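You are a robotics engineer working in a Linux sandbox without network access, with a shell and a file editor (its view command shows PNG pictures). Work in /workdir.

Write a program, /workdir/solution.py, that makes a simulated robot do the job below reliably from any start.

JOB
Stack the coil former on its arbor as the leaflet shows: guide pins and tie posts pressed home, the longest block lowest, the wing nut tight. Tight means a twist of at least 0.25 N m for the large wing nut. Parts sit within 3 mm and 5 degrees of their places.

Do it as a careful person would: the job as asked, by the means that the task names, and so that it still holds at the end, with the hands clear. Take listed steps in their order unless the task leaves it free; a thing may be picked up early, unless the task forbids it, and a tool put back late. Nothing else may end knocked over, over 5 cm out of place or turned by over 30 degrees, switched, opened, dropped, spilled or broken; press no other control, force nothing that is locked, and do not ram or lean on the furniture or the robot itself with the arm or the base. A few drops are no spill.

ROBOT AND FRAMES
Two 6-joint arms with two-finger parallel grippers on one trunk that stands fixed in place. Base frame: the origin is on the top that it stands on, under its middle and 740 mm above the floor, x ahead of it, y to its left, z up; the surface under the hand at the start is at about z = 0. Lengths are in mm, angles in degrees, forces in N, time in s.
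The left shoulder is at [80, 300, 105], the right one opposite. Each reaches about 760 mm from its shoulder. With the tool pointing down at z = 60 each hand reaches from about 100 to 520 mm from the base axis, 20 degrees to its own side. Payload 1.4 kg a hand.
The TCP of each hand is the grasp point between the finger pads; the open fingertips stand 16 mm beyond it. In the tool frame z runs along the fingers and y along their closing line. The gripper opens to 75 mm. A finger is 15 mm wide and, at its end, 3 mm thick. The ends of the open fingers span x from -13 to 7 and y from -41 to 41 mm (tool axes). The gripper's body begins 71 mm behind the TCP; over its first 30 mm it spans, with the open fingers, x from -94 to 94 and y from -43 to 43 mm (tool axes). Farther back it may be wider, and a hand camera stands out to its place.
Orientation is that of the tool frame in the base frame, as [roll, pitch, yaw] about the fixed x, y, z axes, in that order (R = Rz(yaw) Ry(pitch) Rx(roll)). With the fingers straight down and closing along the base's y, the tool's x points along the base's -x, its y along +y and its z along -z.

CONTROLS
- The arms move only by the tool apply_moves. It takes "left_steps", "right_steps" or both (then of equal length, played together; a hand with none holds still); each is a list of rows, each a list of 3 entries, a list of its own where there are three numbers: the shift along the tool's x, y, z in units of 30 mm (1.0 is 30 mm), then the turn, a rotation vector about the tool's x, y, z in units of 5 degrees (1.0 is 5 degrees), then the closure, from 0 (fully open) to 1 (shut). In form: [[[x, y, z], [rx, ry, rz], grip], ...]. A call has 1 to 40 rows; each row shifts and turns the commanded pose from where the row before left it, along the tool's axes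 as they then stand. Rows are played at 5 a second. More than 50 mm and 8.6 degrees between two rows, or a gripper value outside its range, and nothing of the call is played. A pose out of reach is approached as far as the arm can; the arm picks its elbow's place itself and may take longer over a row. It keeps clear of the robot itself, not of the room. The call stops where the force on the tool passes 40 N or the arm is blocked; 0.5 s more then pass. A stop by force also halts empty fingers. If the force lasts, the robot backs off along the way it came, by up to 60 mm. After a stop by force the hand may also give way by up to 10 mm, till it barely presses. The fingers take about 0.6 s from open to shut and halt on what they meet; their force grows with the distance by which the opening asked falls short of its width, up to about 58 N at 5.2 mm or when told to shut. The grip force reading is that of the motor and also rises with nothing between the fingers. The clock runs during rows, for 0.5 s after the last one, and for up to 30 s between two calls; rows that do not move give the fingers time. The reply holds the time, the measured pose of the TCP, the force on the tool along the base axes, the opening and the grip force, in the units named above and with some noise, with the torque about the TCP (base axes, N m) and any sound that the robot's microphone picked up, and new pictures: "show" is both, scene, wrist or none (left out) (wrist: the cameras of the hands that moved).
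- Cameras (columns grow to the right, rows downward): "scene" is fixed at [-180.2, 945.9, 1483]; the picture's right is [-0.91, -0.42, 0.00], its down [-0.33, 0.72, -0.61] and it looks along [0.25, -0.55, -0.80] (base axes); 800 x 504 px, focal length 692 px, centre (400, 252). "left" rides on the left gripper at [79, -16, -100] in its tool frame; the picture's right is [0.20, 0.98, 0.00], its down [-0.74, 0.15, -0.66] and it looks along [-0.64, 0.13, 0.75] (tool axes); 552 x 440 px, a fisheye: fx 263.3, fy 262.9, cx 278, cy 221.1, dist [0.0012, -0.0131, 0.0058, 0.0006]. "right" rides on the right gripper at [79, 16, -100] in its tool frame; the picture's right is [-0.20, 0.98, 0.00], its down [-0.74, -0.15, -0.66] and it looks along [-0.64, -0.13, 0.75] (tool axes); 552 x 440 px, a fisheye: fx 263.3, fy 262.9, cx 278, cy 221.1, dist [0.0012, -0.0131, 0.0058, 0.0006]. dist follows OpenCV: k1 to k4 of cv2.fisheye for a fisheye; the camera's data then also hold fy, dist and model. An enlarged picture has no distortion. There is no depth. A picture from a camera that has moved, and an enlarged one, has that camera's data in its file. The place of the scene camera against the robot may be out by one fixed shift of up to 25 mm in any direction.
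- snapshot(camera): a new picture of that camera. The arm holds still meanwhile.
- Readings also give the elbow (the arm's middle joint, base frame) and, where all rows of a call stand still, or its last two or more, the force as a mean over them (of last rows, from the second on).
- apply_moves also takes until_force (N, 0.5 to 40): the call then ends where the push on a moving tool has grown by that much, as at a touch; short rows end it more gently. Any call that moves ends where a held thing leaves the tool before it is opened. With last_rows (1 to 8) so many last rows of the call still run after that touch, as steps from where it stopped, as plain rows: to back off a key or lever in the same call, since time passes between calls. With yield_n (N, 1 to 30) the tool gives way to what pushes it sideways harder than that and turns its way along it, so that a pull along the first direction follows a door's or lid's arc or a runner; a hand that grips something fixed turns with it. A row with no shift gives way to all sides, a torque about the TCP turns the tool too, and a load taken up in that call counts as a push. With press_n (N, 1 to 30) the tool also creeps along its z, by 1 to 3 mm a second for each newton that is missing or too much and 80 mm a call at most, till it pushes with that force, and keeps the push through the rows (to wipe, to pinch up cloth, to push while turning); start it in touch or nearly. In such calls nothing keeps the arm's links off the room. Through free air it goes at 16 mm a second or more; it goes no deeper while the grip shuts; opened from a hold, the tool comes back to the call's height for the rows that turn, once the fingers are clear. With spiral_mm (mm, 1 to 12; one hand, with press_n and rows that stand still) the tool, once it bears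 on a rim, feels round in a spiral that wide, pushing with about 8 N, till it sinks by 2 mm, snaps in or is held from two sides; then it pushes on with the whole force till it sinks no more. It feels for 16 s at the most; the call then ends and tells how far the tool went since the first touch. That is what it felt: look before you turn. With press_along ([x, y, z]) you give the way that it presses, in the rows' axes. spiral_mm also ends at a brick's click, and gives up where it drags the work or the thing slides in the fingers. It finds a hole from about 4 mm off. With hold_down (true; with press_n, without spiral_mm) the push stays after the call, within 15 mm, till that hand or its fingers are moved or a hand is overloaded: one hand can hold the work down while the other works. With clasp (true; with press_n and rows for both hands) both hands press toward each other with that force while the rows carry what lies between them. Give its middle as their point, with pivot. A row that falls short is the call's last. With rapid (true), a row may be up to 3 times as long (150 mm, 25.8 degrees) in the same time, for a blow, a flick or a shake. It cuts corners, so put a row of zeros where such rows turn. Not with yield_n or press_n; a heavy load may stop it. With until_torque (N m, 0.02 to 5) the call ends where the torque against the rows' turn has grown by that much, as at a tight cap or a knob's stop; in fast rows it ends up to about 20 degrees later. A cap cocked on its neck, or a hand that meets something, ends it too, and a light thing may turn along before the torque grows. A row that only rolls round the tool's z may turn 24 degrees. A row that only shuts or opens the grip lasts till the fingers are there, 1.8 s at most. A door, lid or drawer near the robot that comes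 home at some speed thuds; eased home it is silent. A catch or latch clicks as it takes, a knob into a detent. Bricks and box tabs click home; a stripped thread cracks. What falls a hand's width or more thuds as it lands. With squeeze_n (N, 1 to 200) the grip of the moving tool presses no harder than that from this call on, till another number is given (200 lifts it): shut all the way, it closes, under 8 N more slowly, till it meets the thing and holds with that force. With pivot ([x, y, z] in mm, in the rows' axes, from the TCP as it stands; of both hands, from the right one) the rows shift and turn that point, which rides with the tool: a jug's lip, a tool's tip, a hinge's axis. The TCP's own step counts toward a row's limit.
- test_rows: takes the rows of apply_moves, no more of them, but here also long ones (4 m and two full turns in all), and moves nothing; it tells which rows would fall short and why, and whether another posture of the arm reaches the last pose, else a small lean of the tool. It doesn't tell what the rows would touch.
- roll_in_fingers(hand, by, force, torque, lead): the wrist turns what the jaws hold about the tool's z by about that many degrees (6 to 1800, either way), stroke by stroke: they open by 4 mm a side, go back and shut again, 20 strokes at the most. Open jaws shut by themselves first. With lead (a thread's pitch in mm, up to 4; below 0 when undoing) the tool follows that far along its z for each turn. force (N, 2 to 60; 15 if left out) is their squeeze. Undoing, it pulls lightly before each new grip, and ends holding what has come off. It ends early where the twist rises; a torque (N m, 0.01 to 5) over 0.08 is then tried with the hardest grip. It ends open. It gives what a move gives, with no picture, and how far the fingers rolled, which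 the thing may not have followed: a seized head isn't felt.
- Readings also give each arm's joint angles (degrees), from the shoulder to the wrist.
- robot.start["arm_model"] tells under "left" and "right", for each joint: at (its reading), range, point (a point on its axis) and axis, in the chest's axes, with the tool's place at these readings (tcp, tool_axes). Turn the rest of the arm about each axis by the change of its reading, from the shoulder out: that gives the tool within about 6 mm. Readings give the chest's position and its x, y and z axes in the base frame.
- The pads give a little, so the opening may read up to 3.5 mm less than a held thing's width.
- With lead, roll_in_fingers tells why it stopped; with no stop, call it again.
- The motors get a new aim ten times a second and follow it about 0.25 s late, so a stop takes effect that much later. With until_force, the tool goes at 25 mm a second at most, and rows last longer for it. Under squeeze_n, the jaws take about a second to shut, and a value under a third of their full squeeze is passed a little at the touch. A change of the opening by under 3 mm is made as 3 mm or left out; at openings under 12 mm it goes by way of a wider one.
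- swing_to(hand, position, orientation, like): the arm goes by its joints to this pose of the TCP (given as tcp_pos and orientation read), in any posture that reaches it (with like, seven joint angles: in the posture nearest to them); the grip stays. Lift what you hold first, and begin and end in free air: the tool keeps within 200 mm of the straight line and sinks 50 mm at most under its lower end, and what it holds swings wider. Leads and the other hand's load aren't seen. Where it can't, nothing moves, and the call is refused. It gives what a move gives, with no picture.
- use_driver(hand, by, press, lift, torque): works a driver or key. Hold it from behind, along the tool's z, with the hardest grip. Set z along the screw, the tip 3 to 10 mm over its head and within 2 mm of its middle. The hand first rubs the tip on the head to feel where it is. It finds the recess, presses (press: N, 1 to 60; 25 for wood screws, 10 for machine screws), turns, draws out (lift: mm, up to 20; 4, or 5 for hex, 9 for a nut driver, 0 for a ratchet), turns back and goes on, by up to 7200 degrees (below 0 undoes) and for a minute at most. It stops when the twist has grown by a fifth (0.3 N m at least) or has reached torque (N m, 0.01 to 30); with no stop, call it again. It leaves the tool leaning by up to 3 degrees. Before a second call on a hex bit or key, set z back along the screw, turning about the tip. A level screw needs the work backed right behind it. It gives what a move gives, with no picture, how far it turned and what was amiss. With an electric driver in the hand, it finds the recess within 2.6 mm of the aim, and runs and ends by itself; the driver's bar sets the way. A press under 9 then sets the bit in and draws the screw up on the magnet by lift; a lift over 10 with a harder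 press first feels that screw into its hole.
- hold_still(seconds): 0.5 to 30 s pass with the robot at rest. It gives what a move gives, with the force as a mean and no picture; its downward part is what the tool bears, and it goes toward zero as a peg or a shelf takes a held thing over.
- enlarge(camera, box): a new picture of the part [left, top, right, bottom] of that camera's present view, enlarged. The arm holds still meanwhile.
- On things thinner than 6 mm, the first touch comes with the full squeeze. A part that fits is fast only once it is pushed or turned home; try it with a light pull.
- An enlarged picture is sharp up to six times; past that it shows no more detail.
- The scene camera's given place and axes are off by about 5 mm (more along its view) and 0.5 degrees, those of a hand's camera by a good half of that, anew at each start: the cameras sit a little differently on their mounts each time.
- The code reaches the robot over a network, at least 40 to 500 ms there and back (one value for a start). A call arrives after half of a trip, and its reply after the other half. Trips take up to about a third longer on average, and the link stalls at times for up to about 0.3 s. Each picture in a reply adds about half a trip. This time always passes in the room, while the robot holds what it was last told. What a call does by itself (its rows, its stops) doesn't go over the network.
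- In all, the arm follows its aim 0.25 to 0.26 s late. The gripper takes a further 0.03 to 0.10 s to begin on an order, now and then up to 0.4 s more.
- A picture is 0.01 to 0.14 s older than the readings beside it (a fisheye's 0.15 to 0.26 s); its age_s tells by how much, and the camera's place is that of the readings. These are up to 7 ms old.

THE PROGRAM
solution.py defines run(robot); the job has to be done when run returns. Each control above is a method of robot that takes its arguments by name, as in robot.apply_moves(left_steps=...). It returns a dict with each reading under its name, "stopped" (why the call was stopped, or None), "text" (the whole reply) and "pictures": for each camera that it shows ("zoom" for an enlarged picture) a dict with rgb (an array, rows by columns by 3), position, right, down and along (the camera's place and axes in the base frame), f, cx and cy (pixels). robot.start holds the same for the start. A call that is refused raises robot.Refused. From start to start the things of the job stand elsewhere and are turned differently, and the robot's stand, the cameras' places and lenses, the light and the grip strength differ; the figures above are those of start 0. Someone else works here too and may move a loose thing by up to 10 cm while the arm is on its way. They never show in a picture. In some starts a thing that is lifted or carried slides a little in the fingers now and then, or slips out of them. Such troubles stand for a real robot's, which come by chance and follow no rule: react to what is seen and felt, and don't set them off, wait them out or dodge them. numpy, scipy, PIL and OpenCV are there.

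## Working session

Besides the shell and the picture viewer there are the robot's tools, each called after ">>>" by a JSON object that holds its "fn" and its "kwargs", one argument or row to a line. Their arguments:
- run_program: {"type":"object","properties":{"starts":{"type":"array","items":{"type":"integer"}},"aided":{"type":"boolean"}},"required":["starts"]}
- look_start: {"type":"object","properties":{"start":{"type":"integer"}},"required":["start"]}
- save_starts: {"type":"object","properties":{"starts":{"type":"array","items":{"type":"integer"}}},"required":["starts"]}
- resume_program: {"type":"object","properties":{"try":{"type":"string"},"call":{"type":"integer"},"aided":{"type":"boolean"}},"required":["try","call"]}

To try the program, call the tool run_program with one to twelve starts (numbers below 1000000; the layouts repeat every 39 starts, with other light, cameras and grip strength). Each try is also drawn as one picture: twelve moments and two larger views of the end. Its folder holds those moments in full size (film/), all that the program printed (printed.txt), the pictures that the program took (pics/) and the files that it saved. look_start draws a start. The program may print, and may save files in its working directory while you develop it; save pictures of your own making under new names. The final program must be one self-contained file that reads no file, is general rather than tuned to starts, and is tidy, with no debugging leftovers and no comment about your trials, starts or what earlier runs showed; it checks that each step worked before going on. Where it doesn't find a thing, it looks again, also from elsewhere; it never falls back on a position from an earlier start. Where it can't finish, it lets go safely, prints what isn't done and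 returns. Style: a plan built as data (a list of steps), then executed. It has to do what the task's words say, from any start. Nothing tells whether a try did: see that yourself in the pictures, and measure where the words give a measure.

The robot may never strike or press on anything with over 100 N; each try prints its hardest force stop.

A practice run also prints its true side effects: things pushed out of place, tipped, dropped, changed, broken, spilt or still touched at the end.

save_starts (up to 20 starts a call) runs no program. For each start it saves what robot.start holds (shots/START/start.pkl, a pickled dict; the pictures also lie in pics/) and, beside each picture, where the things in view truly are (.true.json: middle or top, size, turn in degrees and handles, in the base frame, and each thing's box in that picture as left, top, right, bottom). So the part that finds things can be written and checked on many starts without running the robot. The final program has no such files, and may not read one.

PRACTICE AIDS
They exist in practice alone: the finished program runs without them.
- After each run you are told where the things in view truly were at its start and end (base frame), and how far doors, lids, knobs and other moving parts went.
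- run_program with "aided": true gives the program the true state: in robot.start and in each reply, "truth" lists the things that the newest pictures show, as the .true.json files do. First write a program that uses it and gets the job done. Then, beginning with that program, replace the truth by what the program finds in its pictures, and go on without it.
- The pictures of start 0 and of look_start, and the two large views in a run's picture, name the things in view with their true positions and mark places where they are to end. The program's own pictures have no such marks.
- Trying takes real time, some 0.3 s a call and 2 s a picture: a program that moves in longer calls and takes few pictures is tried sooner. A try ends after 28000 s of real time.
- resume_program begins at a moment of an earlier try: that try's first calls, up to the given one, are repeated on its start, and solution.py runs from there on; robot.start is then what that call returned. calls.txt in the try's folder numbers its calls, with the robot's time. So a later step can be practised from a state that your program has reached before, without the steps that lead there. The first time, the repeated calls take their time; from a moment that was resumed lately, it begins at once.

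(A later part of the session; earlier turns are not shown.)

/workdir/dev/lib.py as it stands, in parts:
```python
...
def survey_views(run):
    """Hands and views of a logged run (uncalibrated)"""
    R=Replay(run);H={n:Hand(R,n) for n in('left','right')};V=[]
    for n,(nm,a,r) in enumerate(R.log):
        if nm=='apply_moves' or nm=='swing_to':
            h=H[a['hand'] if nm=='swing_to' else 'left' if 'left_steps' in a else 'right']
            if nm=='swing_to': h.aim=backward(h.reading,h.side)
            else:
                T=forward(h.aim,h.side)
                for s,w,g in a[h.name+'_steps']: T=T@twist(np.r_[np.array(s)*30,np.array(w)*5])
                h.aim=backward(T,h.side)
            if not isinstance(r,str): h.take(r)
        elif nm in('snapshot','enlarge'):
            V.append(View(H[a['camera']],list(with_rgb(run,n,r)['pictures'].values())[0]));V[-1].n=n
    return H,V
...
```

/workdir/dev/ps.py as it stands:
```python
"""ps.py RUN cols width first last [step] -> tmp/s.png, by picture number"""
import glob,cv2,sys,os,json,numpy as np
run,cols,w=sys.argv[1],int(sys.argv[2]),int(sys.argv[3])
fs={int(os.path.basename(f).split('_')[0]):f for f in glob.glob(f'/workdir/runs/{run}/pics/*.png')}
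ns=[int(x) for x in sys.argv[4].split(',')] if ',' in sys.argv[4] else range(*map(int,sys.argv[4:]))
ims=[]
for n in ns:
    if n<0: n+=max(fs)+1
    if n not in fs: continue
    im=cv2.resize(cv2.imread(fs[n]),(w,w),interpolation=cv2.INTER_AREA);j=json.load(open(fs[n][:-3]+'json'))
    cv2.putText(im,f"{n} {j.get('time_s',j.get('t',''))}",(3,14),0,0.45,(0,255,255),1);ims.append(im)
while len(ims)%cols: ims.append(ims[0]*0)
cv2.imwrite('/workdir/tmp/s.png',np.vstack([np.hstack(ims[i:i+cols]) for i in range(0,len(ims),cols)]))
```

View /workdir/runs/039_start587/film.png

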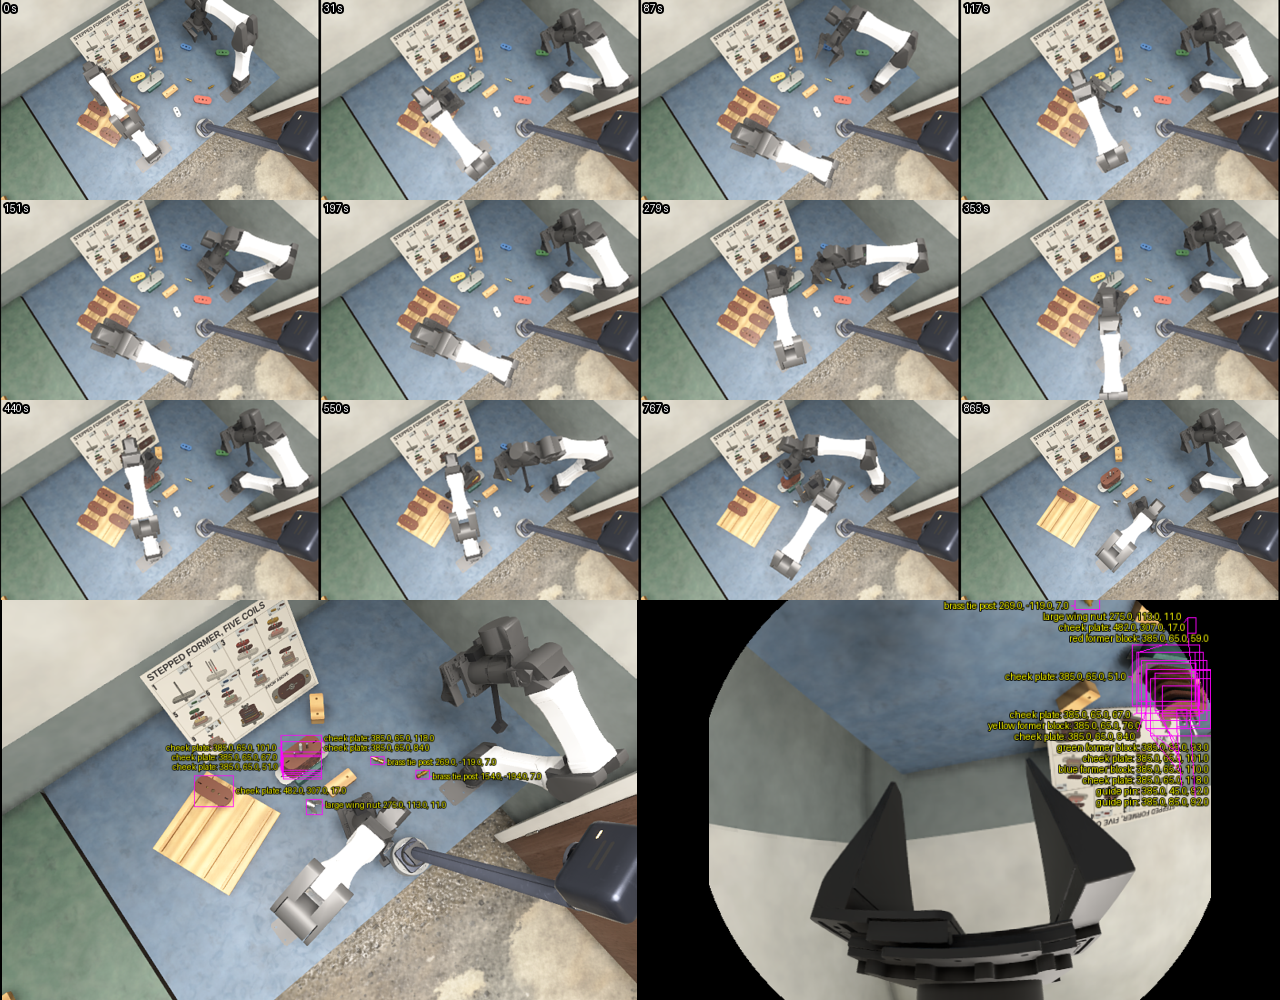

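View /workdir/runs/039_start623/film.png

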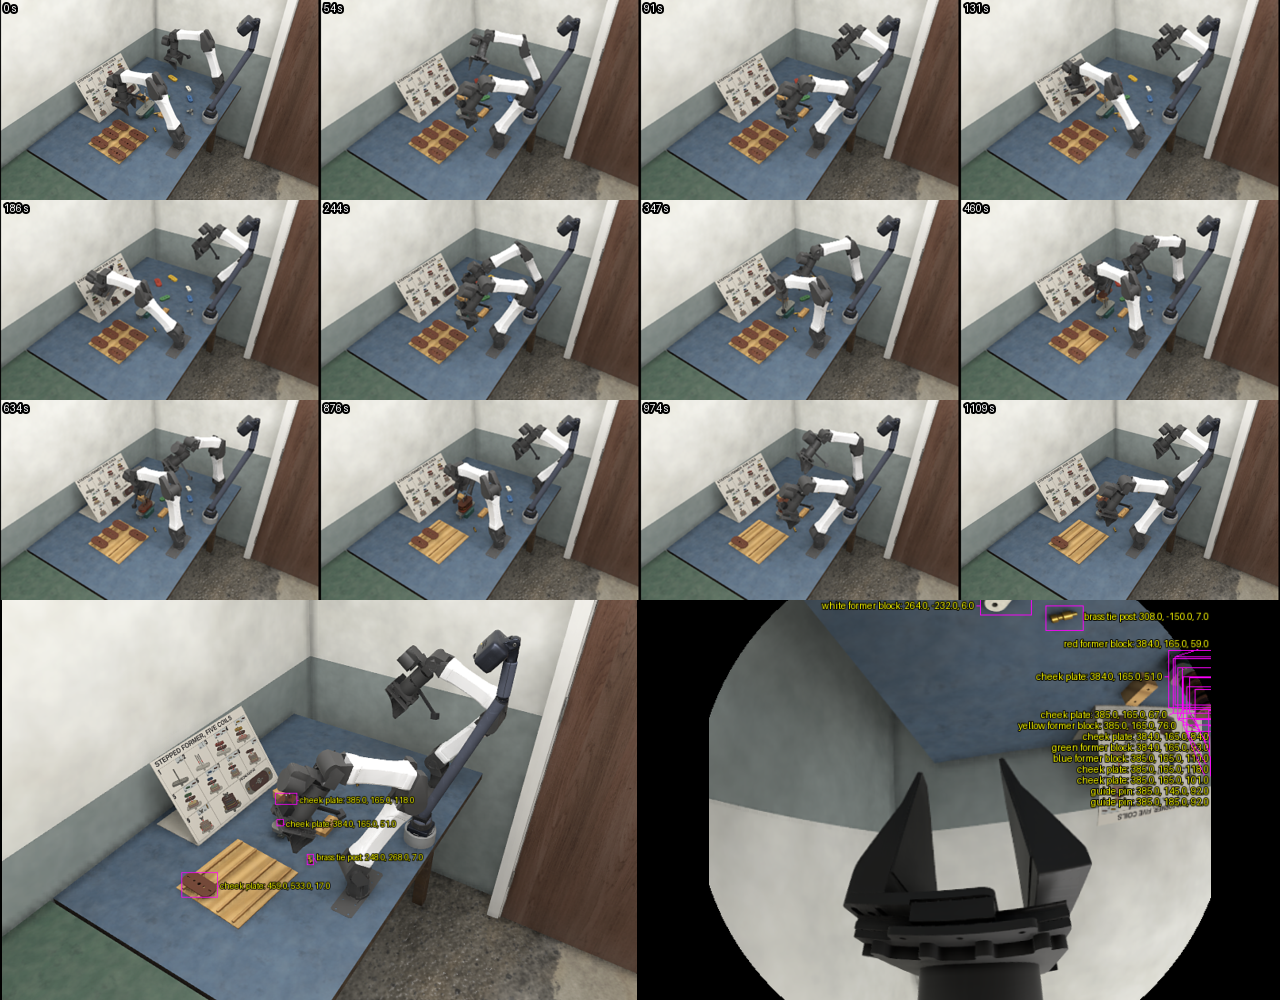

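```bash
cd /workdir; sed -n 1,107p src/60_space.py; sed -n 132,152p src/60_space.py; grep -n "    def go" -B1 -A42 src/70_world.py; grep -n "anchored\|barred" src/*.py
```

```text
# ---------------------------------------------------------------------------------------------- room to move in

MARGIN = 16.0                           # kept from everything while travelling
REST = np.array([0, -35, 105, 75, 90, 0.0])             # joint angles of an arm that is drawn in
MAST = where(shift(-15, 0, np.arange(30, 800, 40)))
STANDS = box((60,), (-300, 300), (20, 60))
FEET = box((30, 90), np.outer((1, -1), np.arange(205, 400, 38)).ravel(), (0,))


class Space:
    """What one hand has to keep clear of, with the other arm as it stands or at each of the given joint angles."""

    def __init__(self, world, hand, without=(), others=None, floor=None):
        self.hand, self.bench = hand, world.bench
        self.floor = world.floor if floor is None else floor
        other = hand.partner
        others = np.atleast_2d(other.joints if others is None else others)
        riding = [(other.shape, np.eye(4))] + ([(other.held.kind.shape, other.hold)] if other.held else [])
        points = surface(world.bodies(without)
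                         + [(shape, tool @ hold, 0) for tool in other.model.tool(others) for shape, hold in riding])
        self.points = points[points[:, Z] > (floor or 0) + 4]
        self.tall = points[points[:, Z] > 28][::3]
        self.balls = np.vstack([*arm_balls(others, other.side), MAST])
        self.other_as_read = np.vstack([carry(tool, gripper(OPEN, other.side).cloud[::6])
                                        for tool in forward(others, other.side)])

    def clearance(self, joints, opening, load=None):
        """The smallest gap round the arm at these joint angles; a load is (shape, pose in the tool frame)."""
        hand = self.hand
        tool = hand.model.tool(joints)
        shape = gripper(round(opening), hand.side)
        corners = carry(tool, shape.corners)
        arm = arm_balls(joints, hand.side)
        body, arm = np.vstack([self.balls, STANDS, arm[:8]]), arm[4:]
        heights = corners[:, Z] - self.floor
        gaps = [np.where(shape.corners[:, Z] > 0, 8 + 3 * heights, heights - 2).min(),     # fingertips may graze
                arm[:, Z].min() - ARM_RADIUS - self.floor, self.bench[1, X] - corners[:, X].max(),
                min(corners[:, Y].min(), arm[:, Y].min() - ARM_RADIUS) - self.bench[0, Y],
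                cdist(arm, self.tall).min(initial=999) - ARM_RADIUS, cdist(arm, self.balls).min() - 2 * ARM_RADIUS - 10]
        for piece, pose in [(shape, tool)] + ([(load[0], tool @ load[1])] if load else []):
            back = inverse(pose)
            near = self.points[norm(self.points - carry(pose, piece.middle)) < piece.radius + 30]
            gaps += [piece.distance(carry(back, near)).min(initial=99), piece.distance(carry(back, body)).min() - 45]
        if load:
            gaps.append(carry(tool @ load[1], load[0].corners)[:, Z].min())
        return min(*gaps, self.allowance(joints, shape, body))

    def allowance(self, joints, shape, body):
        """The gap to where the robot, going by its readings, may itself stop a gripper of this shape.

        It often allows less, so the gap falls off slowly below 8 mm.
        """
        back = inverse(forward(joints, self.hand.side))
        gap = min(shape.distance(carry(back, np.vstack([body, FEET]))).min() - 55,
                  gripper(OPEN, self.hand.side).distance(carry(back, self.other_as_read)).min() - 32)
        return min([8 + max(gap, gap / 3)] + [3 * abs(joints - posture).max() - 12 for posture in self.hand.barred])

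    def route(self, goal):
        """Joint angles to go through on the way to the goal: the shortest free way over lifted and random postures."""
        hand = self.hand
        random = np.random.default_rng(0)
        ends = np.array([hand.joints, goal])
        tools = hand.model.tool(ends)
        lifts = [ends + [0, shoulder, elbow, 0, 0, 0]
                 for shoulder, elbow in ((-5, 0), (-8, -5), (-20, 5), (-20, -15), (-35, 5))]
        lifts += [hand.model.joints(moved) for by in (30, 70) for moved in (shift(z=by) @ tools, tools @ shift(z=-by))]
        for margin, count in ((MARGIN, 60), (0.7 * MARGIN, 150), (0.4 * MARGIN, 300)):
            scattered = (hand.joints + random.uniform(-0.2, 1.2, (count, 6)).clip(0, 1) * (goal - hand.joints)
                         + random.normal([0, -18, -5, 0, 0, 0], [15, 12, 15, 15, 10, 15], (count, 6)))
            nodes = np.vstack([*lifts, REST, scattered])
            way = self.shortest_way(np.vstack([ends, nodes[leeway(nodes) > 3]]), margin, random)
            if way is not None:
                return way
        raise Setback(f"the {hand.name} arm finds no free way")

    def shortest_way(self, nodes, margin, random):
        """From the first of these postures to the second; near those two, the gap may be as small as it is there."""
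        hand = self.hand
        load = hand.held and (hand.held.kind.shape, hand.hold)
        ends = [(where(forward(end, hand.side)), self.clearance(end, hand.opening, load)) for end in nodes[:2]]

        def is_free(joints):
            tip = where(forward(joints, hand.side))
            need = min([margin] + [gap - 1 + margin / 80 * norm(tip - place) for place, gap in ends])
            return self.clearance(joints, hand.opening, load) >= need

        def is_open(a, b):
            count = math.ceil(strides(forward(np.linspace(a, b, 5), hand.side)).sum() / margin)
            return all(is_free(a + (b - a) * part) for part in random.permutation(np.linspace(0, 1, count + 1)))

        lengths, checked = cdist(nodes, nodes) + 10, set()
        while True:
            distance, after = dijkstra(lengths, indices=1, return_predecessors=True)
            if np.isinf(distance[0]):
                return None
            way = [0]
            while way[-1] != 1:
                way.append(after[way[-1]])
            for a, b in zip(way, way[1:]):
                if (a, b) not in checked and not is_open(nodes[a], nodes[b]):
                    blocked = slice(None) if b > 1 and not is_free(nodes[b]) else a
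                    lengths[blocked, b] = lengths[b, blocked] = np.inf
                    break
                checked.add((a, b))
            else:
                return nodes[way[1:]]

    def best_way(self, tools, moves, opening, bonus=0.0, to_beat=-np.inf):
        """Of these tool poses, the one with the most room after each of the moves; as (rating, index or None).

        The fingers have one opening throughout, or one for each move.
        """
        joints = self.hand.model.joints(moves[:, None] @ tools)
        room = leeway(joints).min(0)
        ratings = np.where(room > 3, np.minimum(room, 15) + bonus, -np.inf)
        best = (to_beat, None)
        for n in np.argsort(-ratings):
            if ratings[n] <= best[0]:
                break
            gap = 8.0
            for posture, width in zip(joints[:, n], np.broadcast_to(opening, len(moves))):
                gap = min(gap, self.clearance(posture, width)) if gap >= 2 else gap
            if gap >= 2 and ratings[n] + 3 * (gap - 8) > best[0]:
                best = (ratings[n] + 3 * (gap - 8), n)
        return best


45-
46:    def go(self, hand, joints, opening=None):
47-        """Take a free way to these joint angles, first setting the fingers to the opening if one is given."""
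48-        if opening:
49-            hand.prepare_grip(opening)
50-        if abs(joints - hand.joints).max() > 2:
51-            hand.follow(Space(self, hand).route(joints), CARRY if hand.held else TRAVEL)
52-            hand.model.offset = np.zeros(3)
53-        elif hand.grip_is_due:
54-            hand.play([hand.aim])
55-        if not hand.anchored:
56-            hand.anchor()
57-
58-    def rest(self, hand):
59-        """The joint angles in which an arm waits; it swings outward the more the arbor stands on its side."""
60-        outward = 0 if self.arbor.pose is None else np.clip(15 + hand.side * self.arbor.pose[Y, 3] / 5, 0, 50)
61-        return REST - [outward, 0, 0, 0, 0, 0]
62-
63-    def park(self, hand):
64-        self.go(hand, self.rest(hand))
65-
66-    def room(self, hand, without=(), floor=0):
67-        """The space that a hand has to work in while the other waits."""
68-        return Space(self, hand, without, self.rest(hand.partner), floor)
69-
70-    def look_at(self, hand, target, distances, cost, blockers=()):
71-        self.go(hand, Space(self, hand).vantage(np.asarray(target, float), distances, cost, blockers), OPEN)
72-        return View(hand, hand.picture())
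73-
74-    def closeup(self, hand, point, span):
75-        """An enlarged view of about so many mm round a point."""
76-        whole = View(hand, hand.first_picture)
77-        half = np.clip(span / 2 / norm(point - whole.eye) * whole.picture["f"], 46, 150)
78-        centre = np.clip(whole.pixels(point), half, np.array(whole.image.shape[1::-1]) - half)
79-        return View(hand, hand.picture(np.concatenate([centre - half, centre + half]).round().astype(int).tolist()))
80-
81-    # -- getting to know the arms
82-
83-    def sight_fingers(self, view):
84-        """Learn from the open fingers how the camera sits on its mount."""
85-        shape = Shape(fingers(view.hand.opening, 2), step=2)
86-        guesses = [shift(*view.pose[:3, Z] * depth) @ view.tool for depth in range(-8, 9, 2)]
87-        found = best_of(fit(shape, view.tool, view.pose, ArmModel.SPREAD[9:15], [view], None, guess=guess)
88-                        for guess in align(shape, guesses, 6, [view], None)[:3])
src/40_hand.py:27:        self.anchored = False                           # whether the aim is known to be the robot's commanded pose
src/40_hand.py:28:        self.barred = []                                # postures on the way to which the arm was stopped
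src/40_hand.py:78:        self.anchored = False
src/40_hand.py:81:            self.anchored = True
src/40_hand.py:107:                self.barred.append(aims[-1])
src/40_hand.py:144:            self.barred.append(self.aim)
src/60_space.py:56:        return min([8 + max(gap, gap / 3)] + [3 * abs(joints - posture).max() - 12 for posture in self.hand.barred])
src/70_world.py:55:        if not hand.anchored:
```

```bash
cd /workdir; cat src/75_grasps.py; tail -75 runs/039_start623/calls.txt | sed 's/apply_moves/mv/; s/ s / /' | tr '\n' '|'; cat dev/fake.py; cat dev/lib.py | head -30
```

```text
# ----------------------------------------------------------------------------------------------- choosing grips

ABOVE = 40.0                            # a hand looks at a thing from so far above its grip
CRAMPED = 3.0                           # a way to lift a thing that rates lower has little room


@dataclass
class Step:
    """One part and its seat.  Heights are those of the part's foot above the arbor's base."""
    action: object
    kind: Kind
    x: float                            # along the base
    rim: float                          # where it first meets the arbor
    free: float                         # at or below which it may be let go
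    home: float                         # where it ends
    slack: float                        # how much higher it may be seen and still count as there


@dataclass
class Grasp:
    rating: float
    hand: Hand = None
    thing: Thing = None
    grip: np.ndarray = None             # the tool in the thing's frame
    width: float = None                 # between the pads
    opening: float = None               # on the way there
    sidestep: np.ndarray = (0, 0, 0)    # the tool's shift from the grip above, just before it gets down to the thing
    shove: np.ndarray = None            # the motion, where the thing is to be pushed and not lifted


@dataclass
class Placing:
    rating: float
    seat: np.ndarray = None             # the thing's pose at height zero
    low: float = None                   # how far down the hand can take it


def spins(kind):
    return turn(Z, np.arange(0, 360, kind.spin))


def most_upright(tools):
    """Which of these tool poses points down most, with the fingers most level."""
    return np.argmin(tools[:, Z, Z] + 2 * abs(tools[:, Z, Y]))


def ajar(kind, by):
    return min(kind.width + by, OPEN)


def picking_space(world, hand, thing, without=()):
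    """The room for taking a thing up; what it lies on counts as the floor."""
    level = bottom(thing.kind, thing.pose)
    stands = thing.kind.long_axis == Z and thing.pose[Z, Z] > 0.9 or level > 25
    return world.room(hand, without, 0 if stands else min(level, 0.85 * level))


def plan_placing(space, arbor, step, grip):
    """How a hand with this grip best puts the part on the arbor."""
    seats = arbor @ shift(step.x) @ spins(step.kind)
    opening = ajar(step.kind, 8)
    crosswise = -4 * abs((seats @ grip)[:, :3, Y] @ arbor[:3, Y]) * (step.kind is PIN)
    rating, n = space.best_way(seats @ grip, shift(z=np.linspace(step.free, step.rim + 10, 4)), opening, crosswise)
    if n is None:
        return Placing(rating)
    low = step.free
    for height in np.arange(step.home, step.free, 3)[::-1]:
        joints = space.hand.model.joints(shift(z=height) @ seats[n] @ grip)
        if leeway(joints) < 3 or space.clearance(joints, opening) < 4:
            break
        low = height
    return Placing(rating - 0.3 * (low - step.home), seats[n], low)


def plan_picking(space, thing, grip, rise):
    """How a hand best takes this grip on a thing that is then to rise by so much."""
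    kind = thing.kind
    grips = spins(kind) @ grip
    tools = thing.pose @ grips
    fingers_open = gripper(round(ajar(kind, 14)))
    fits = np.array([fingers_open.distance(carry(inverse(each), kind.shape.cloud)).min() > 1.5 for each in grips])
    level = np.where(fits & (abs(tools[:, Z, Y]) < 0.3), -30 * abs(tools[:, Z, Y]), -np.inf)
    rating, n = space.best_way(tools, shift(z=np.linspace(0, rise, 4)), ajar(kind, 20), level)
    return Grasp(rating) if n is None else Grasp(rating, space.hand, thing, grips[n], kind.width, ajar(kind, 18))


def plan_moving(world, thing, guided=False):
    """How a lying thing is best lifted just to be moved; for that the fingers may be askew, or come in at a slant.

    Guided fingers come down beside the grip, and then step toward it till one of them slides along what is there.
    """
    skews, spares, asides = ((0,), (10,), (12, -12)) if guided else (range(-30, 31, 15), (18, 26, 10), (0,))
    half, skew, roll, lean = grid((0, 180), skews, range(-20, 21, 10), range(-45, 61, 15))
    whim = np.random.default_rng(world.setbacks).uniform(0, 3 * world.setbacks, len(half))
    bonus = whim - (abs(skew) + abs(roll)) / 2 - abs(lean) / 10
    best = Grasp(-np.inf)
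    for hand in world.hands:
        space = picking_space(world, hand, thing, [thing] * guided)
        for (point, quarter, width), spare, aside in itertools.product(thing.kind.chords, spares, asides):
            if quarter and aside:
                continue
            centre, opening = carry(thing.pose, point), min(width + spare, OPEN)
            frame = shift(*centre) @ turn(Z, yaw_of(thing.pose, thing.kind.long_axis) + quarter) @ shift(y=aside)
            depth = min(4, centre[Z] - space.floor + 0.5)
            pinches = {each: (pinch(each, depth), pinch(each, 2.5)) for each in set(lean)}
            tools = (frame @ turn(Z, half + skew) @ turn(X, roll)
                     @ [pinches[each][int(rolled != 0)] for each, rolled in zip(lean, roll)])
            rating, n = space.best_way(tools, shift(z=np.linspace(0, ABOVE, 4)), opening, bonus, best.rating)
            if n is not None:
                best = Grasp(rating, hand, thing, inverse(thing.pose) @ tools[n], width, opening,
                             -aside * frame[:3, Y] @ tools[n, :3, :3])
    return best


def shoves(world, thing):
    """The ways to push a lying thing, as (merit, where the fingertips begin, how they move).

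    A flat thing is drawn along by its top; a round one would roll from under that, and is pushed from behind.
    """
    kind, cloud = thing.kind, carry(thing.pose, thing.kind.shape.cloud)
    others = np.vstack([surface(world.bodies([thing])), FEET, MAST])
    inward = unit(where(world.arbor.pose) - thing.middle)
    for angle in range(0, 360, 20):
        way = turn(Z, yaw_of(thing.pose, kind.long_axis) + angle)[:3, X]
        if kind.is_flat:
            spot, move, merit = (*thing.middle[:2], cloud[:, Z].max()), 45 * way, 14 * way @ inward
        else:
            behind = thing.middle + way * (((cloud - thing.middle) @ way).min() - 16)
            spot, move = (*behind[:2], cloud[:, Z].min() + 2), 70 * way
            merit = 8 * min(cdist(spot + np.outer(np.linspace(0, 1, 8), move), others).min(), 10)
        yield merit + cdist(cloud[::3] + move, others).min(), spot, move


def plan_shoving(world, thing):
    """How a lying thing is best pushed into the open with the shut fingertips."""
    _, spot, move = max(shoves(world, thing), key=lambda shove: shove[0])
    heading, lean, roll = grid(range(0, 360, 15), range(-30, 46, 15), (-15, 0, 15))
    tools = shift(*spot) @ turn(Z, heading) @ turn(X, roll) @ [pinch(each, 1) for each in lean]
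    whim = np.random.default_rng(world.setbacks).uniform(0, 3 * world.setbacks, len(tools))
    moves = np.array([shift(*share * move[:2], rise) for share in (0, 0.5, 1) for rise in (0, ABOVE)])
    best = Grasp(-np.inf)
    for hand in world.hands:
        space = picking_space(world, hand, thing, [thing])
        rating, n = space.best_way(tools, moves, 0, whim - abs(roll) / 5 - abs(lean) / 10, best.rating)
        if n is not None:
            best = Grasp(rating, hand, thing, inverse(thing.pose) @ tools[n], 0, 20, shove=shift(*move))
    return best


def plan_freeing(world, thing):
    """How a lying thing is best got out of where it is; close by the socket, a finger slides down along its wall."""
    best = plan_moving(world, thing)
    gap = SOCKET.shape.distance(carry(inverse(world.arbor.pose) @ thing.pose, thing.kind.shape.cloud)).min()
    if best.rating < CRAMPED and gap < 8:
        guided = plan_moving(world, thing, guided=True)
        best = guided if guided.rating > best.rating + 6 else best
    if best.hand is None or best.rating < -10 and thing.kind.is_flat and bottom(thing.kind, thing.pose) < 10:
        best = max(best, plan_shoving(world, thing), key=lambda way: way.rating)
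    return best


def plan_regrasp(world, hand, step):
    """A free place on the table where this hand can lay its load, so that it can be taken with a better grip."""
    kind = hand.held.kind
    rests = np.vstack([rest @ (turn(Z, (0, 180)) if kind is NUT else spins(kind)) for rest in kind.rests])
    tilt = resting(kind.shape, rests[most_upright(rests @ inverse(hand.hold))])
    corners = hand.shape.corners
    tilt = shift(z=max(0, *(6 * (corners[:, Z] < 0) - carry(tilt @ inverse(hand.hold), corners)[:, Z]))) @ tilt
    x, y, yaw = grid(np.arange(120, 521, 40), np.arange(-480, 481, 40), np.arange(0, 360, 30))
    spots = shift(x, y) @ turn(Z, yaw) @ tilt
    here = world.room(hand)
    points = surface(world.bodies())
    gaps = cdist(where(spots[::12])[:, :2], points[points[:, Z] < 60][::3, :2]).min(1).repeat(12) - kind.shape.radius
    spots = spots[(gaps > 15) & (y > world.bench[0, Y] + 120)]
    rises = shift(z=np.linspace(0, ABOVE, 3))
    room = leeway(hand.model.joints(rises[:, None] @ spots @ inverse(hand.hold))).min(0)
    bonus = np.where(room > 5, np.minimum(room, 15) - norm(where(spots) - where(world.arbor.pose)) / 100, -np.inf)
    spaces = {taker: world.room(taker) for taker in world.hands}
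    ends = [(plan_placing(spaces[taker], world.arbor.pose, step, grip).rating, taker, grip)
            for taker in world.hands for grip in kind.grips]
    for rating, taker, grip in sorted(ends, key=lambda end: -end[0]):
        grips = spins(kind) @ grip
        grip = grips[most_upright(tilt @ grips)]
        for _ in range(8 if np.isfinite(rating) else 0):
            rating, n = spaces[taker].best_way(spots @ grip, rises, ajar(kind, 20), bonus)
            if n is None:
                break
            if here.best_way(spots[[n]] @ inverse(hand.hold), rises, min(hand.opening + 16, OPEN))[1] is not None:
                return spots[n]
            bonus[n] = -np.inf
    raise Setback(f"there is no place to take the {kind.name} anew")


423 932.8 mv|424 933.0 enlarge|425 935.8 mv|426 937.4 mv|427 938.8 mv|428 941.2 mv|429 941.3 enlarge|430 946.7 mv|431 950.4 mv|432 950.5 enlarge|433 951.0 enlarge|434 954.4 mv|435 956.1 mv|436 956.3 enlarge|437 956.6 enlarge|438 959.9 mv|439 961.9 mv|440 963.7 mv|441 966.6 mv|442 966.7 enlarge|443 967.1 enlarge|444 974.0 mv|445 978.6 mv|446 978.7 enlarge|447 980.3 mv|448 981.3 mv|449 982.3 mv|450 983.3 mv|451 986.6 mv|452 987.6 mv|453 988.6 mv|454 989.6 mv|455 990.6 mv|456 1000.1 mv|457 1000.2 enlarge|458 1001.8 mv|459 1004.5 mv|460 1007.1 mv|461 1014.4 mv|462 1017.4 mv|463 1017.5 enlarge|464 1019.1 mv|465 1020.1 mv|466 1023.3 mv|467 1032.2 mv|468 1032.3 enlarge|469 1035.7 mv|470 1037.3 mv|471 1038.7 mv|472 1040.5 mv|473 1041.3 swing_to|474 1042.1 swing_to|475 1043.5 mv|476 1044.5 mv|477 1045.5 mv|478 1046.3 swing_to|479 1047.1 swing_to|480 1048.1 mv|481 1048.9 swing_to|482 1049.7 swing_to|483 1053.3 mv|484 1054.2 swing_to|485 1055.0 swing_to|486 1055.1 enlarge|487 1061.6 mv|488 1062.4 swing_to|489 1063.2 swing_to|490 1063.3 enlarge|491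 1066.8 mv|492 1067.6 swing_to|493 1068.4 swing_to|494 1076.3 enlarge|495 1083.3 enlarge|496 1099.0 mv|497 1108.6 mv|"""kinematic stand-in for the robot: checks rows, no pictures"""
class Fake:
    class Refused(Exception): pass
    def __init__(s,n):
        s.start=pickle.load(open(f'/workdir/shots/{n}/start.pkl','rb'));s.r=dict(s.start);s.t=0;s.T={}
        for h in('left','right'):
            T=shift(*s.r[h+'_tcp_pos']);T[:3,:3]=Rotation.from_euler('xyz',s.r[h+'_orientation'],degrees=True).as_matrix();s.T[h]=T
    def rep(s):
        for h,T in s.T.items():
            s.r[h+'_tcp_pos']=where(T).copy();s.r[h+'_orientation']=Rotation.from_matrix(T[:3,:3]).as_euler('xyz',degrees=True)
        s.r.update(stopped=None,t=s.t);return s.r
    def swing_to(s,**k): return s.rep()
    def apply_moves(s,**k):
        for h in s.T:
            for a,b,g in k.get(h+'_steps',[]):
                assert norm(np.array(a))*30<50 and norm(np.array(b))*5<8.6
                s.T[h]=s.T[h]@twist(np.r_[np.array(a)*30,np.array(b)*5]);s.t+=.2;s.r[h+'_grip_width']=75*(1-g)
        s.t+=.7;return s.rep()
    def snapshot(s,camera): return s.start
"""load all src modules into one namespace"""
import glob,sys,pickle,json,os,re,time
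sys.path.insert(0,'/workdir/dev')
from sheet import sheet
for _f in sorted(glob.glob('/workdir/src/[0-9]*.py')):
    exec(compile(open(_f).read(),_f,'exec'))
with contextlib.suppress(OSError): os.remove('/workdir/tmp/s.png')
np.set_printoptions(precision=2,suppress=True,linewidth=200)
@functools.lru_cache(maxsize=4)
def load_log(run):
    L=pickle.load(open(f'/workdir/runs/{run}/log.pkl','rb'))
    files=sorted(glob.glob(f'/workdir/runs/{run}/pics/*.png'),key=lambda f:int(os.path.basename(f).split('_')[0]))
    for k,p in L[0][2]['pictures'].items(): p['file']=f'/workdir/runs/{run}/pics/000_{k}.png'
    files=[f for f in files if not os.path.basename(f).startswith('000_')]
    ps=[p for nm,a,r in L[1:] if not isinstance(r,str) for p in r['pictures'].values()]
    for p,f in zip(ps[::-1],files[::-1]): p['file']=f
    return L
def with_rgb(run,n,r):
    r=dict(r);r['pictures']={k:dict(p,rgb=cv2.imread(p['file'])[:,:,::-1].copy() if os.path.exists(p.get('file','')) else np.ones((440,552,3),np.uint8)) for k,p in r['pictures'].items()};return r
class Replay:
    class Refused(Exception): pass
    class End(BaseException): pass
    def __init__(s,run,until=None):
        s.run=run;s.log=load_log(run);s.n=0;s.start=with_rgb(run,0,s.log[0][2]);s.until=until or len(s.log)-1;s.t=0
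    def __getattr__(s,name):
        def call(**k):
            if s.n>=s.until: raise s.End('end of log')
            s.n+=1;nm,args,r=s.log[s.n]
            if nm!=name: raise s.End(f'call {s.n}: {name} but log has {nm}')
            if isinstance(r,str): raise s.Refused(r)
```

```bash
cd /workdir; ls runs/039_start623/pics/*.json | tail -9 | while read f; do echo ${f: -14} $(cat $f); done; ls runs/039_start587/pics/*.json | tail -1 | while read f; do echo ${f: -14} $(cat $f); done; n=$(ls runs/039_start623/pics/*.json | tail -8 | sed 's/.*\///; s/_.*//' | tr '\n' ',' | sed 's/,$//'); python3 dev/ps.py 039_start623 4 380 $n; cat src/30_kinematics.py; head -5 runs/039_start623/calls.txt
```

```text
/492_zoom.json {"position": [224.8, -44.9, 315.7], "right": [-0.5081, 0.7218, 0.47], "down": [0.4341, -0.2567, 0.8635], "along": [0.7439, 0.6428, -0.183], "f": 956.1, "cx": 380.5, "cy": 845.1, "age_s": 0.235}
/496_zoom.json {"position": [241.5, -169.7, 159.6], "right": [0.7812, 0.6239, -0.0213], "down": [0.4898, -0.5914, 0.6405], "along": [0.387, -0.5108, -0.7676], "f": 352.7, "cx": 294.7, "cy": 461.5, "age_s": 0.227}
/507_zoom.json {"position": [138.5, -153.5, 81.6], "right": [0.5377, 0.8313, -0.1411], "down": [0.1884, 0.0448, 0.9811], "along": [0.8218, -0.5541, -0.1325], "f": 329.9, "cx": 232.0, "cy": 460.6, "age_s": 0.208}
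/513_zoom.json {"position": [246.1, -168.0, 166.7], "right": [0.7925, 0.6096, -0.0173], "down": [0.4801, -0.6063, 0.634], "along": [0.376, -0.5107, -0.7731], "f": 348.9, "cx": 289.2, "cy": 466.6, "age_s": 0.234}
/519_zoom.json {"position": [138.0, -155.2, 81.5], "right": [0.5354, 0.8339, -0.1336], "down": [0.1863, 0.0377, 0.9818], "along": [0.8238, -0.5506, -0.1352], "f": 328.5, "cx": 233.3, "cy": 459.1, "age_s": 0.21}
/537_zoom.json {"position": [153.9, -161.2, 75.5], "right": [0.5673, 0.8102, -0.1471], "down": [0.1559, 0.0697, 0.9853], "along": [0.8086, -0.5819, -0.0868], "f": 396.9, "cx": 278.4, "cy": 341.6, "age_s": 0.211}
/541_zoom.json {"position": [154.7, -160.5, 75.5], "right": [0.5723, 0.8078, -0.1415], "down": [0.1522, 0.0649, 0.9862], "along": [0.8059, -0.5858, -0.0858], "f": 406.1, "cx": 279.7, "cy": 335.3, "age_s": 0.207}
/545_zoom.json {"position": [155.2, -158.7, 75.4], "right": [0.5848, 0.8, -0.1339], "down": [0.1499, 0.0555, 0.9871], "along": [0.7972, -0.5973, -0.0874], "f": 408.1, "cx": 278.4, "cy": 336.5, "age_s": 0.204}
/546_zoom.json {"position": [155.2, -158.7, 75.4], "right": [0.5848, 0.8, -0.1339], "down": [0.1499, 0.0555, 0.9871], "along": [0.7972, -0.5973, -0.0874], "f": 406.1, "cx": 279.7, "cy": 335.3, "age_s": 0.211}
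/389_zoom.json {"position": [35.4, 61.9, 84.9], "right": [0.0409, 0.9822, -0.1831], "down": [0.2036, 0.1712, 0.964], "along": [0.9782, -0.0766, -0.193], "f": 294.6, "cx": 211.4, "cy": 436.9, "age_s": 0.252}
# -------------------------------------------------------------------------------------------------- kinematics

SHOULDER, UPPER_ARM, FOREARM, ELBOW_STEP, WRIST, HAND, TCP_STEP = 20.0, 264.0, 245.0, 60.0, 74.0, 165.7, 44.0
LOWEST = np.array([-148, -88, 22, -88, 12, -118.0])
HIGHEST = np.array([173, 118, 170, 88, 168, 118.0])
STIFFNESS = np.array([80, 80, 80, 10, 10, 10.0])                # N m per radian
FRICTION = np.array([0.5, 0.31, 0.83, 0.79, 0.8, 0.65])         # by so much a moving joint trails its aim
BACKLASH = np.array([0.17, 0.04, 0.03, 0.04, 0.10, 0.07])       # by so much more than its reading tells


def arm_base(side):
    return np.array([60.0, 300.0 * side, 105.0])


def links(joints, side):
    """The frames after each of the six joints, and the tool's."""
    q = np.moveaxis(np.asarray(joints, float), -1, 0)
    steps = [shift(*arm_base(side)) @ turn(Z, -side * q[0]),
             shift(SHOULDER) @ turn(Y, q[1]),
             shift(z=UPPER_ARM) @ turn(Y, q[2]),
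             shift(-ELBOW_STEP, 0, FOREARM) @ turn(Y, q[3]),
             shift(z=WRIST) @ turn(X, side * (90 - q[4])),
             shift(z=HAND) @ turn(Z, -side * q[5]),
             shift(TCP_STEP)]
    return np.stack(list(itertools.accumulate(steps, np.matmul)), -3)


def forward(joints, side):
    return links(joints, side)[..., -1, :, :]


def joint_axes(frames, side):
    axes = [(Z, -side), (Y, 1), (Y, 1), (Y, 1), (X, -side), (Z, -side)]
    return np.stack([sign * frames[..., n, :3, axis] for n, (axis, sign) in enumerate(axes)], -2)


def trailing(joints, side):
    """How far each aim lies past its joint after a move up, and after a move down; the shoulder's load adds to it."""
    shoulder, elbow, wrist = where(links(joints, side)[[1, 2, 4]])
    reach = norm((elbow + wrist - 2 * shoulder)[:2]) / 1000
    return np.outer([1, -1], FRICTION + [0, 2 * reach, 0, 0, 0, 0]) + [0, 0.04 - 0.6 * reach, -0.12, 0, 0, 0]


def deflection(joints, side, force, point):
    """How far the aims must lie past the joints for this force at a point."""
    frames = links(joints, side)
    moments = np.cross(point - where(frames[:6]), force) / 1000
    return (moments * joint_axes(frames, side)).sum(1) / STIFFNESS / RAD


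def backward(pose, side):
    """The joint angles for tool poses; not a number where they lie too far."""
    along = pose[..., :3, Z]
    x, y, z = np.moveaxis(where(pose) - HAND * along - TCP_STEP * pose[..., :3, X] - arm_base(side), -1, 0)
    swing = np.arctan2(y, x)
    ahead = along[..., X] * np.cos(swing) + along[..., Y] * np.sin(swing)
    aside = np.arcsin(np.clip(along[..., Y] * np.cos(swing) - along[..., X] * np.sin(swing), -1, 1))
    pitch = np.arctan2(ahead, along[..., Z]) % (2 * math.pi)
    out, up = np.hypot(x, y) - SHOULDER - WRIST * np.sin(pitch), z - WRIST * np.cos(pitch)
    lower = math.hypot(FOREARM, ELBOW_STEP)
    cosine = (out ** 2 + up ** 2 - UPPER_ARM ** 2 - lower ** 2) / (2 * UPPER_ARM * lower)
    bend = np.arccos(np.where(abs(cosine) <= 1, cosine, np.nan))
    shoulder = np.arctan2(out, up) - np.arctan2(lower * np.sin(bend), UPPER_ARM + lower * cosine)
    elbow = bend + math.atan2(ELBOW_STEP, FOREARM)
    wrist = (pitch - shoulder - elbow + math.pi) % (2 * math.pi) - math.pi
    rest = inverse(turn(Z, swing / RAD) @ turn(Y, pitch / RAD) @ turn(X, -aside / RAD)) @ pose
    return np.stack([-side * swing, shoulder, elbow, wrist, math.pi / 2 + side * aside,
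                     -side * yaw_of(rest) * RAD], -1) / RAD


def leeway(joints):
    """How many degrees the joint that is nearest to its limit has left."""
    return np.nan_to_num(np.minimum(joints - LOWEST, HIGHEST - joints).min(-1), nan=-99)


def arm_balls(joints, side):
    """Centres of balls of ARM_RADIUS that cover the arm from the shoulder to the wrist; eight for the upper arm."""
    frames = links(joints, side)
    shoulder, elbow, wrist, hand = (where(frames[..., n, :, :]) for n in (1, 2, 3, 4))
    bones = [shoulder, shoulder, elbow, where(frames[..., 2, :, :] @ shift(-ELBOW_STEP, 0, 50)), wrist, hand]
    return np.stack([a + (b - a) * (n + 1) / count for a, b, count in zip(bones, bones[1:], (1, 7, 2, 5, 2))
                     for n in range(count)], -2)


ARM_RADIUS = 48.0


class ArmModel:
    """Where the tool and its camera truly are at given readings.

    The errors are the joints' zero points, the shift of the arm's base, the camera's place on its mount and the
    joints' sag under the hand's weight.
    """

    SPREAD = np.array([2.5] * 6 + [9.0] * 3 + [2.0, 2.0, 3.5] + [0.3] * 3 + [0.12] * 4)

    def __init__(self, side, mount):
        self.side, self.mount = side, mount
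        self.errors = np.zeros(len(self.SPREAD))
        self.offset = np.zeros(3)                       # a shift that they don't explain, seen in the present posture

    def true_joints(self, joints, errors):
        frames = links(joints, self.side)
        levers = where(frames[..., 5:6, :, :] @ shift(z=-100)) - where(frames[..., :6, :, :])
        loads = (np.cross(levers, [0, 0, -0.01]) * joint_axes(frames, self.side)).sum(-1)
        sag = np.insert(errors[..., 15:] * [0.3, 0.3, 2, 2], [0, 4], 0, axis=-1)
        return joints + errors[..., :6] + sag * loads

    def tool(self, joints, errors=None):
        errors = self.errors if errors is None else errors
        pose = forward(self.true_joints(joints, errors), self.side)
        pose[..., :3, 3] += errors[..., 6:9] + self.offset
        return pose

    def lens(self, errors=None):
        """The camera in the tool frame."""
        return self.mount @ twist((self.errors if errors is None else errors)[..., 9:15])

    def camera(self, joints, errors=None):
        return self.tool(joints, errors) @ self.lens(errors)

    def joints(self, pose):
        wanted = backward(shift(*-self.errors[6:9] - self.offset) @ pose, self.side)
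        guess = wanted - self.errors[:6]
        return guess + wanted - self.true_joints(guess, self.errors)


1 0.8 s swing_to
2 1.7 s swing_to
3 4.5 s apply_moves
4 7.7 s apply_moves
5 7.8 s snapshot
```

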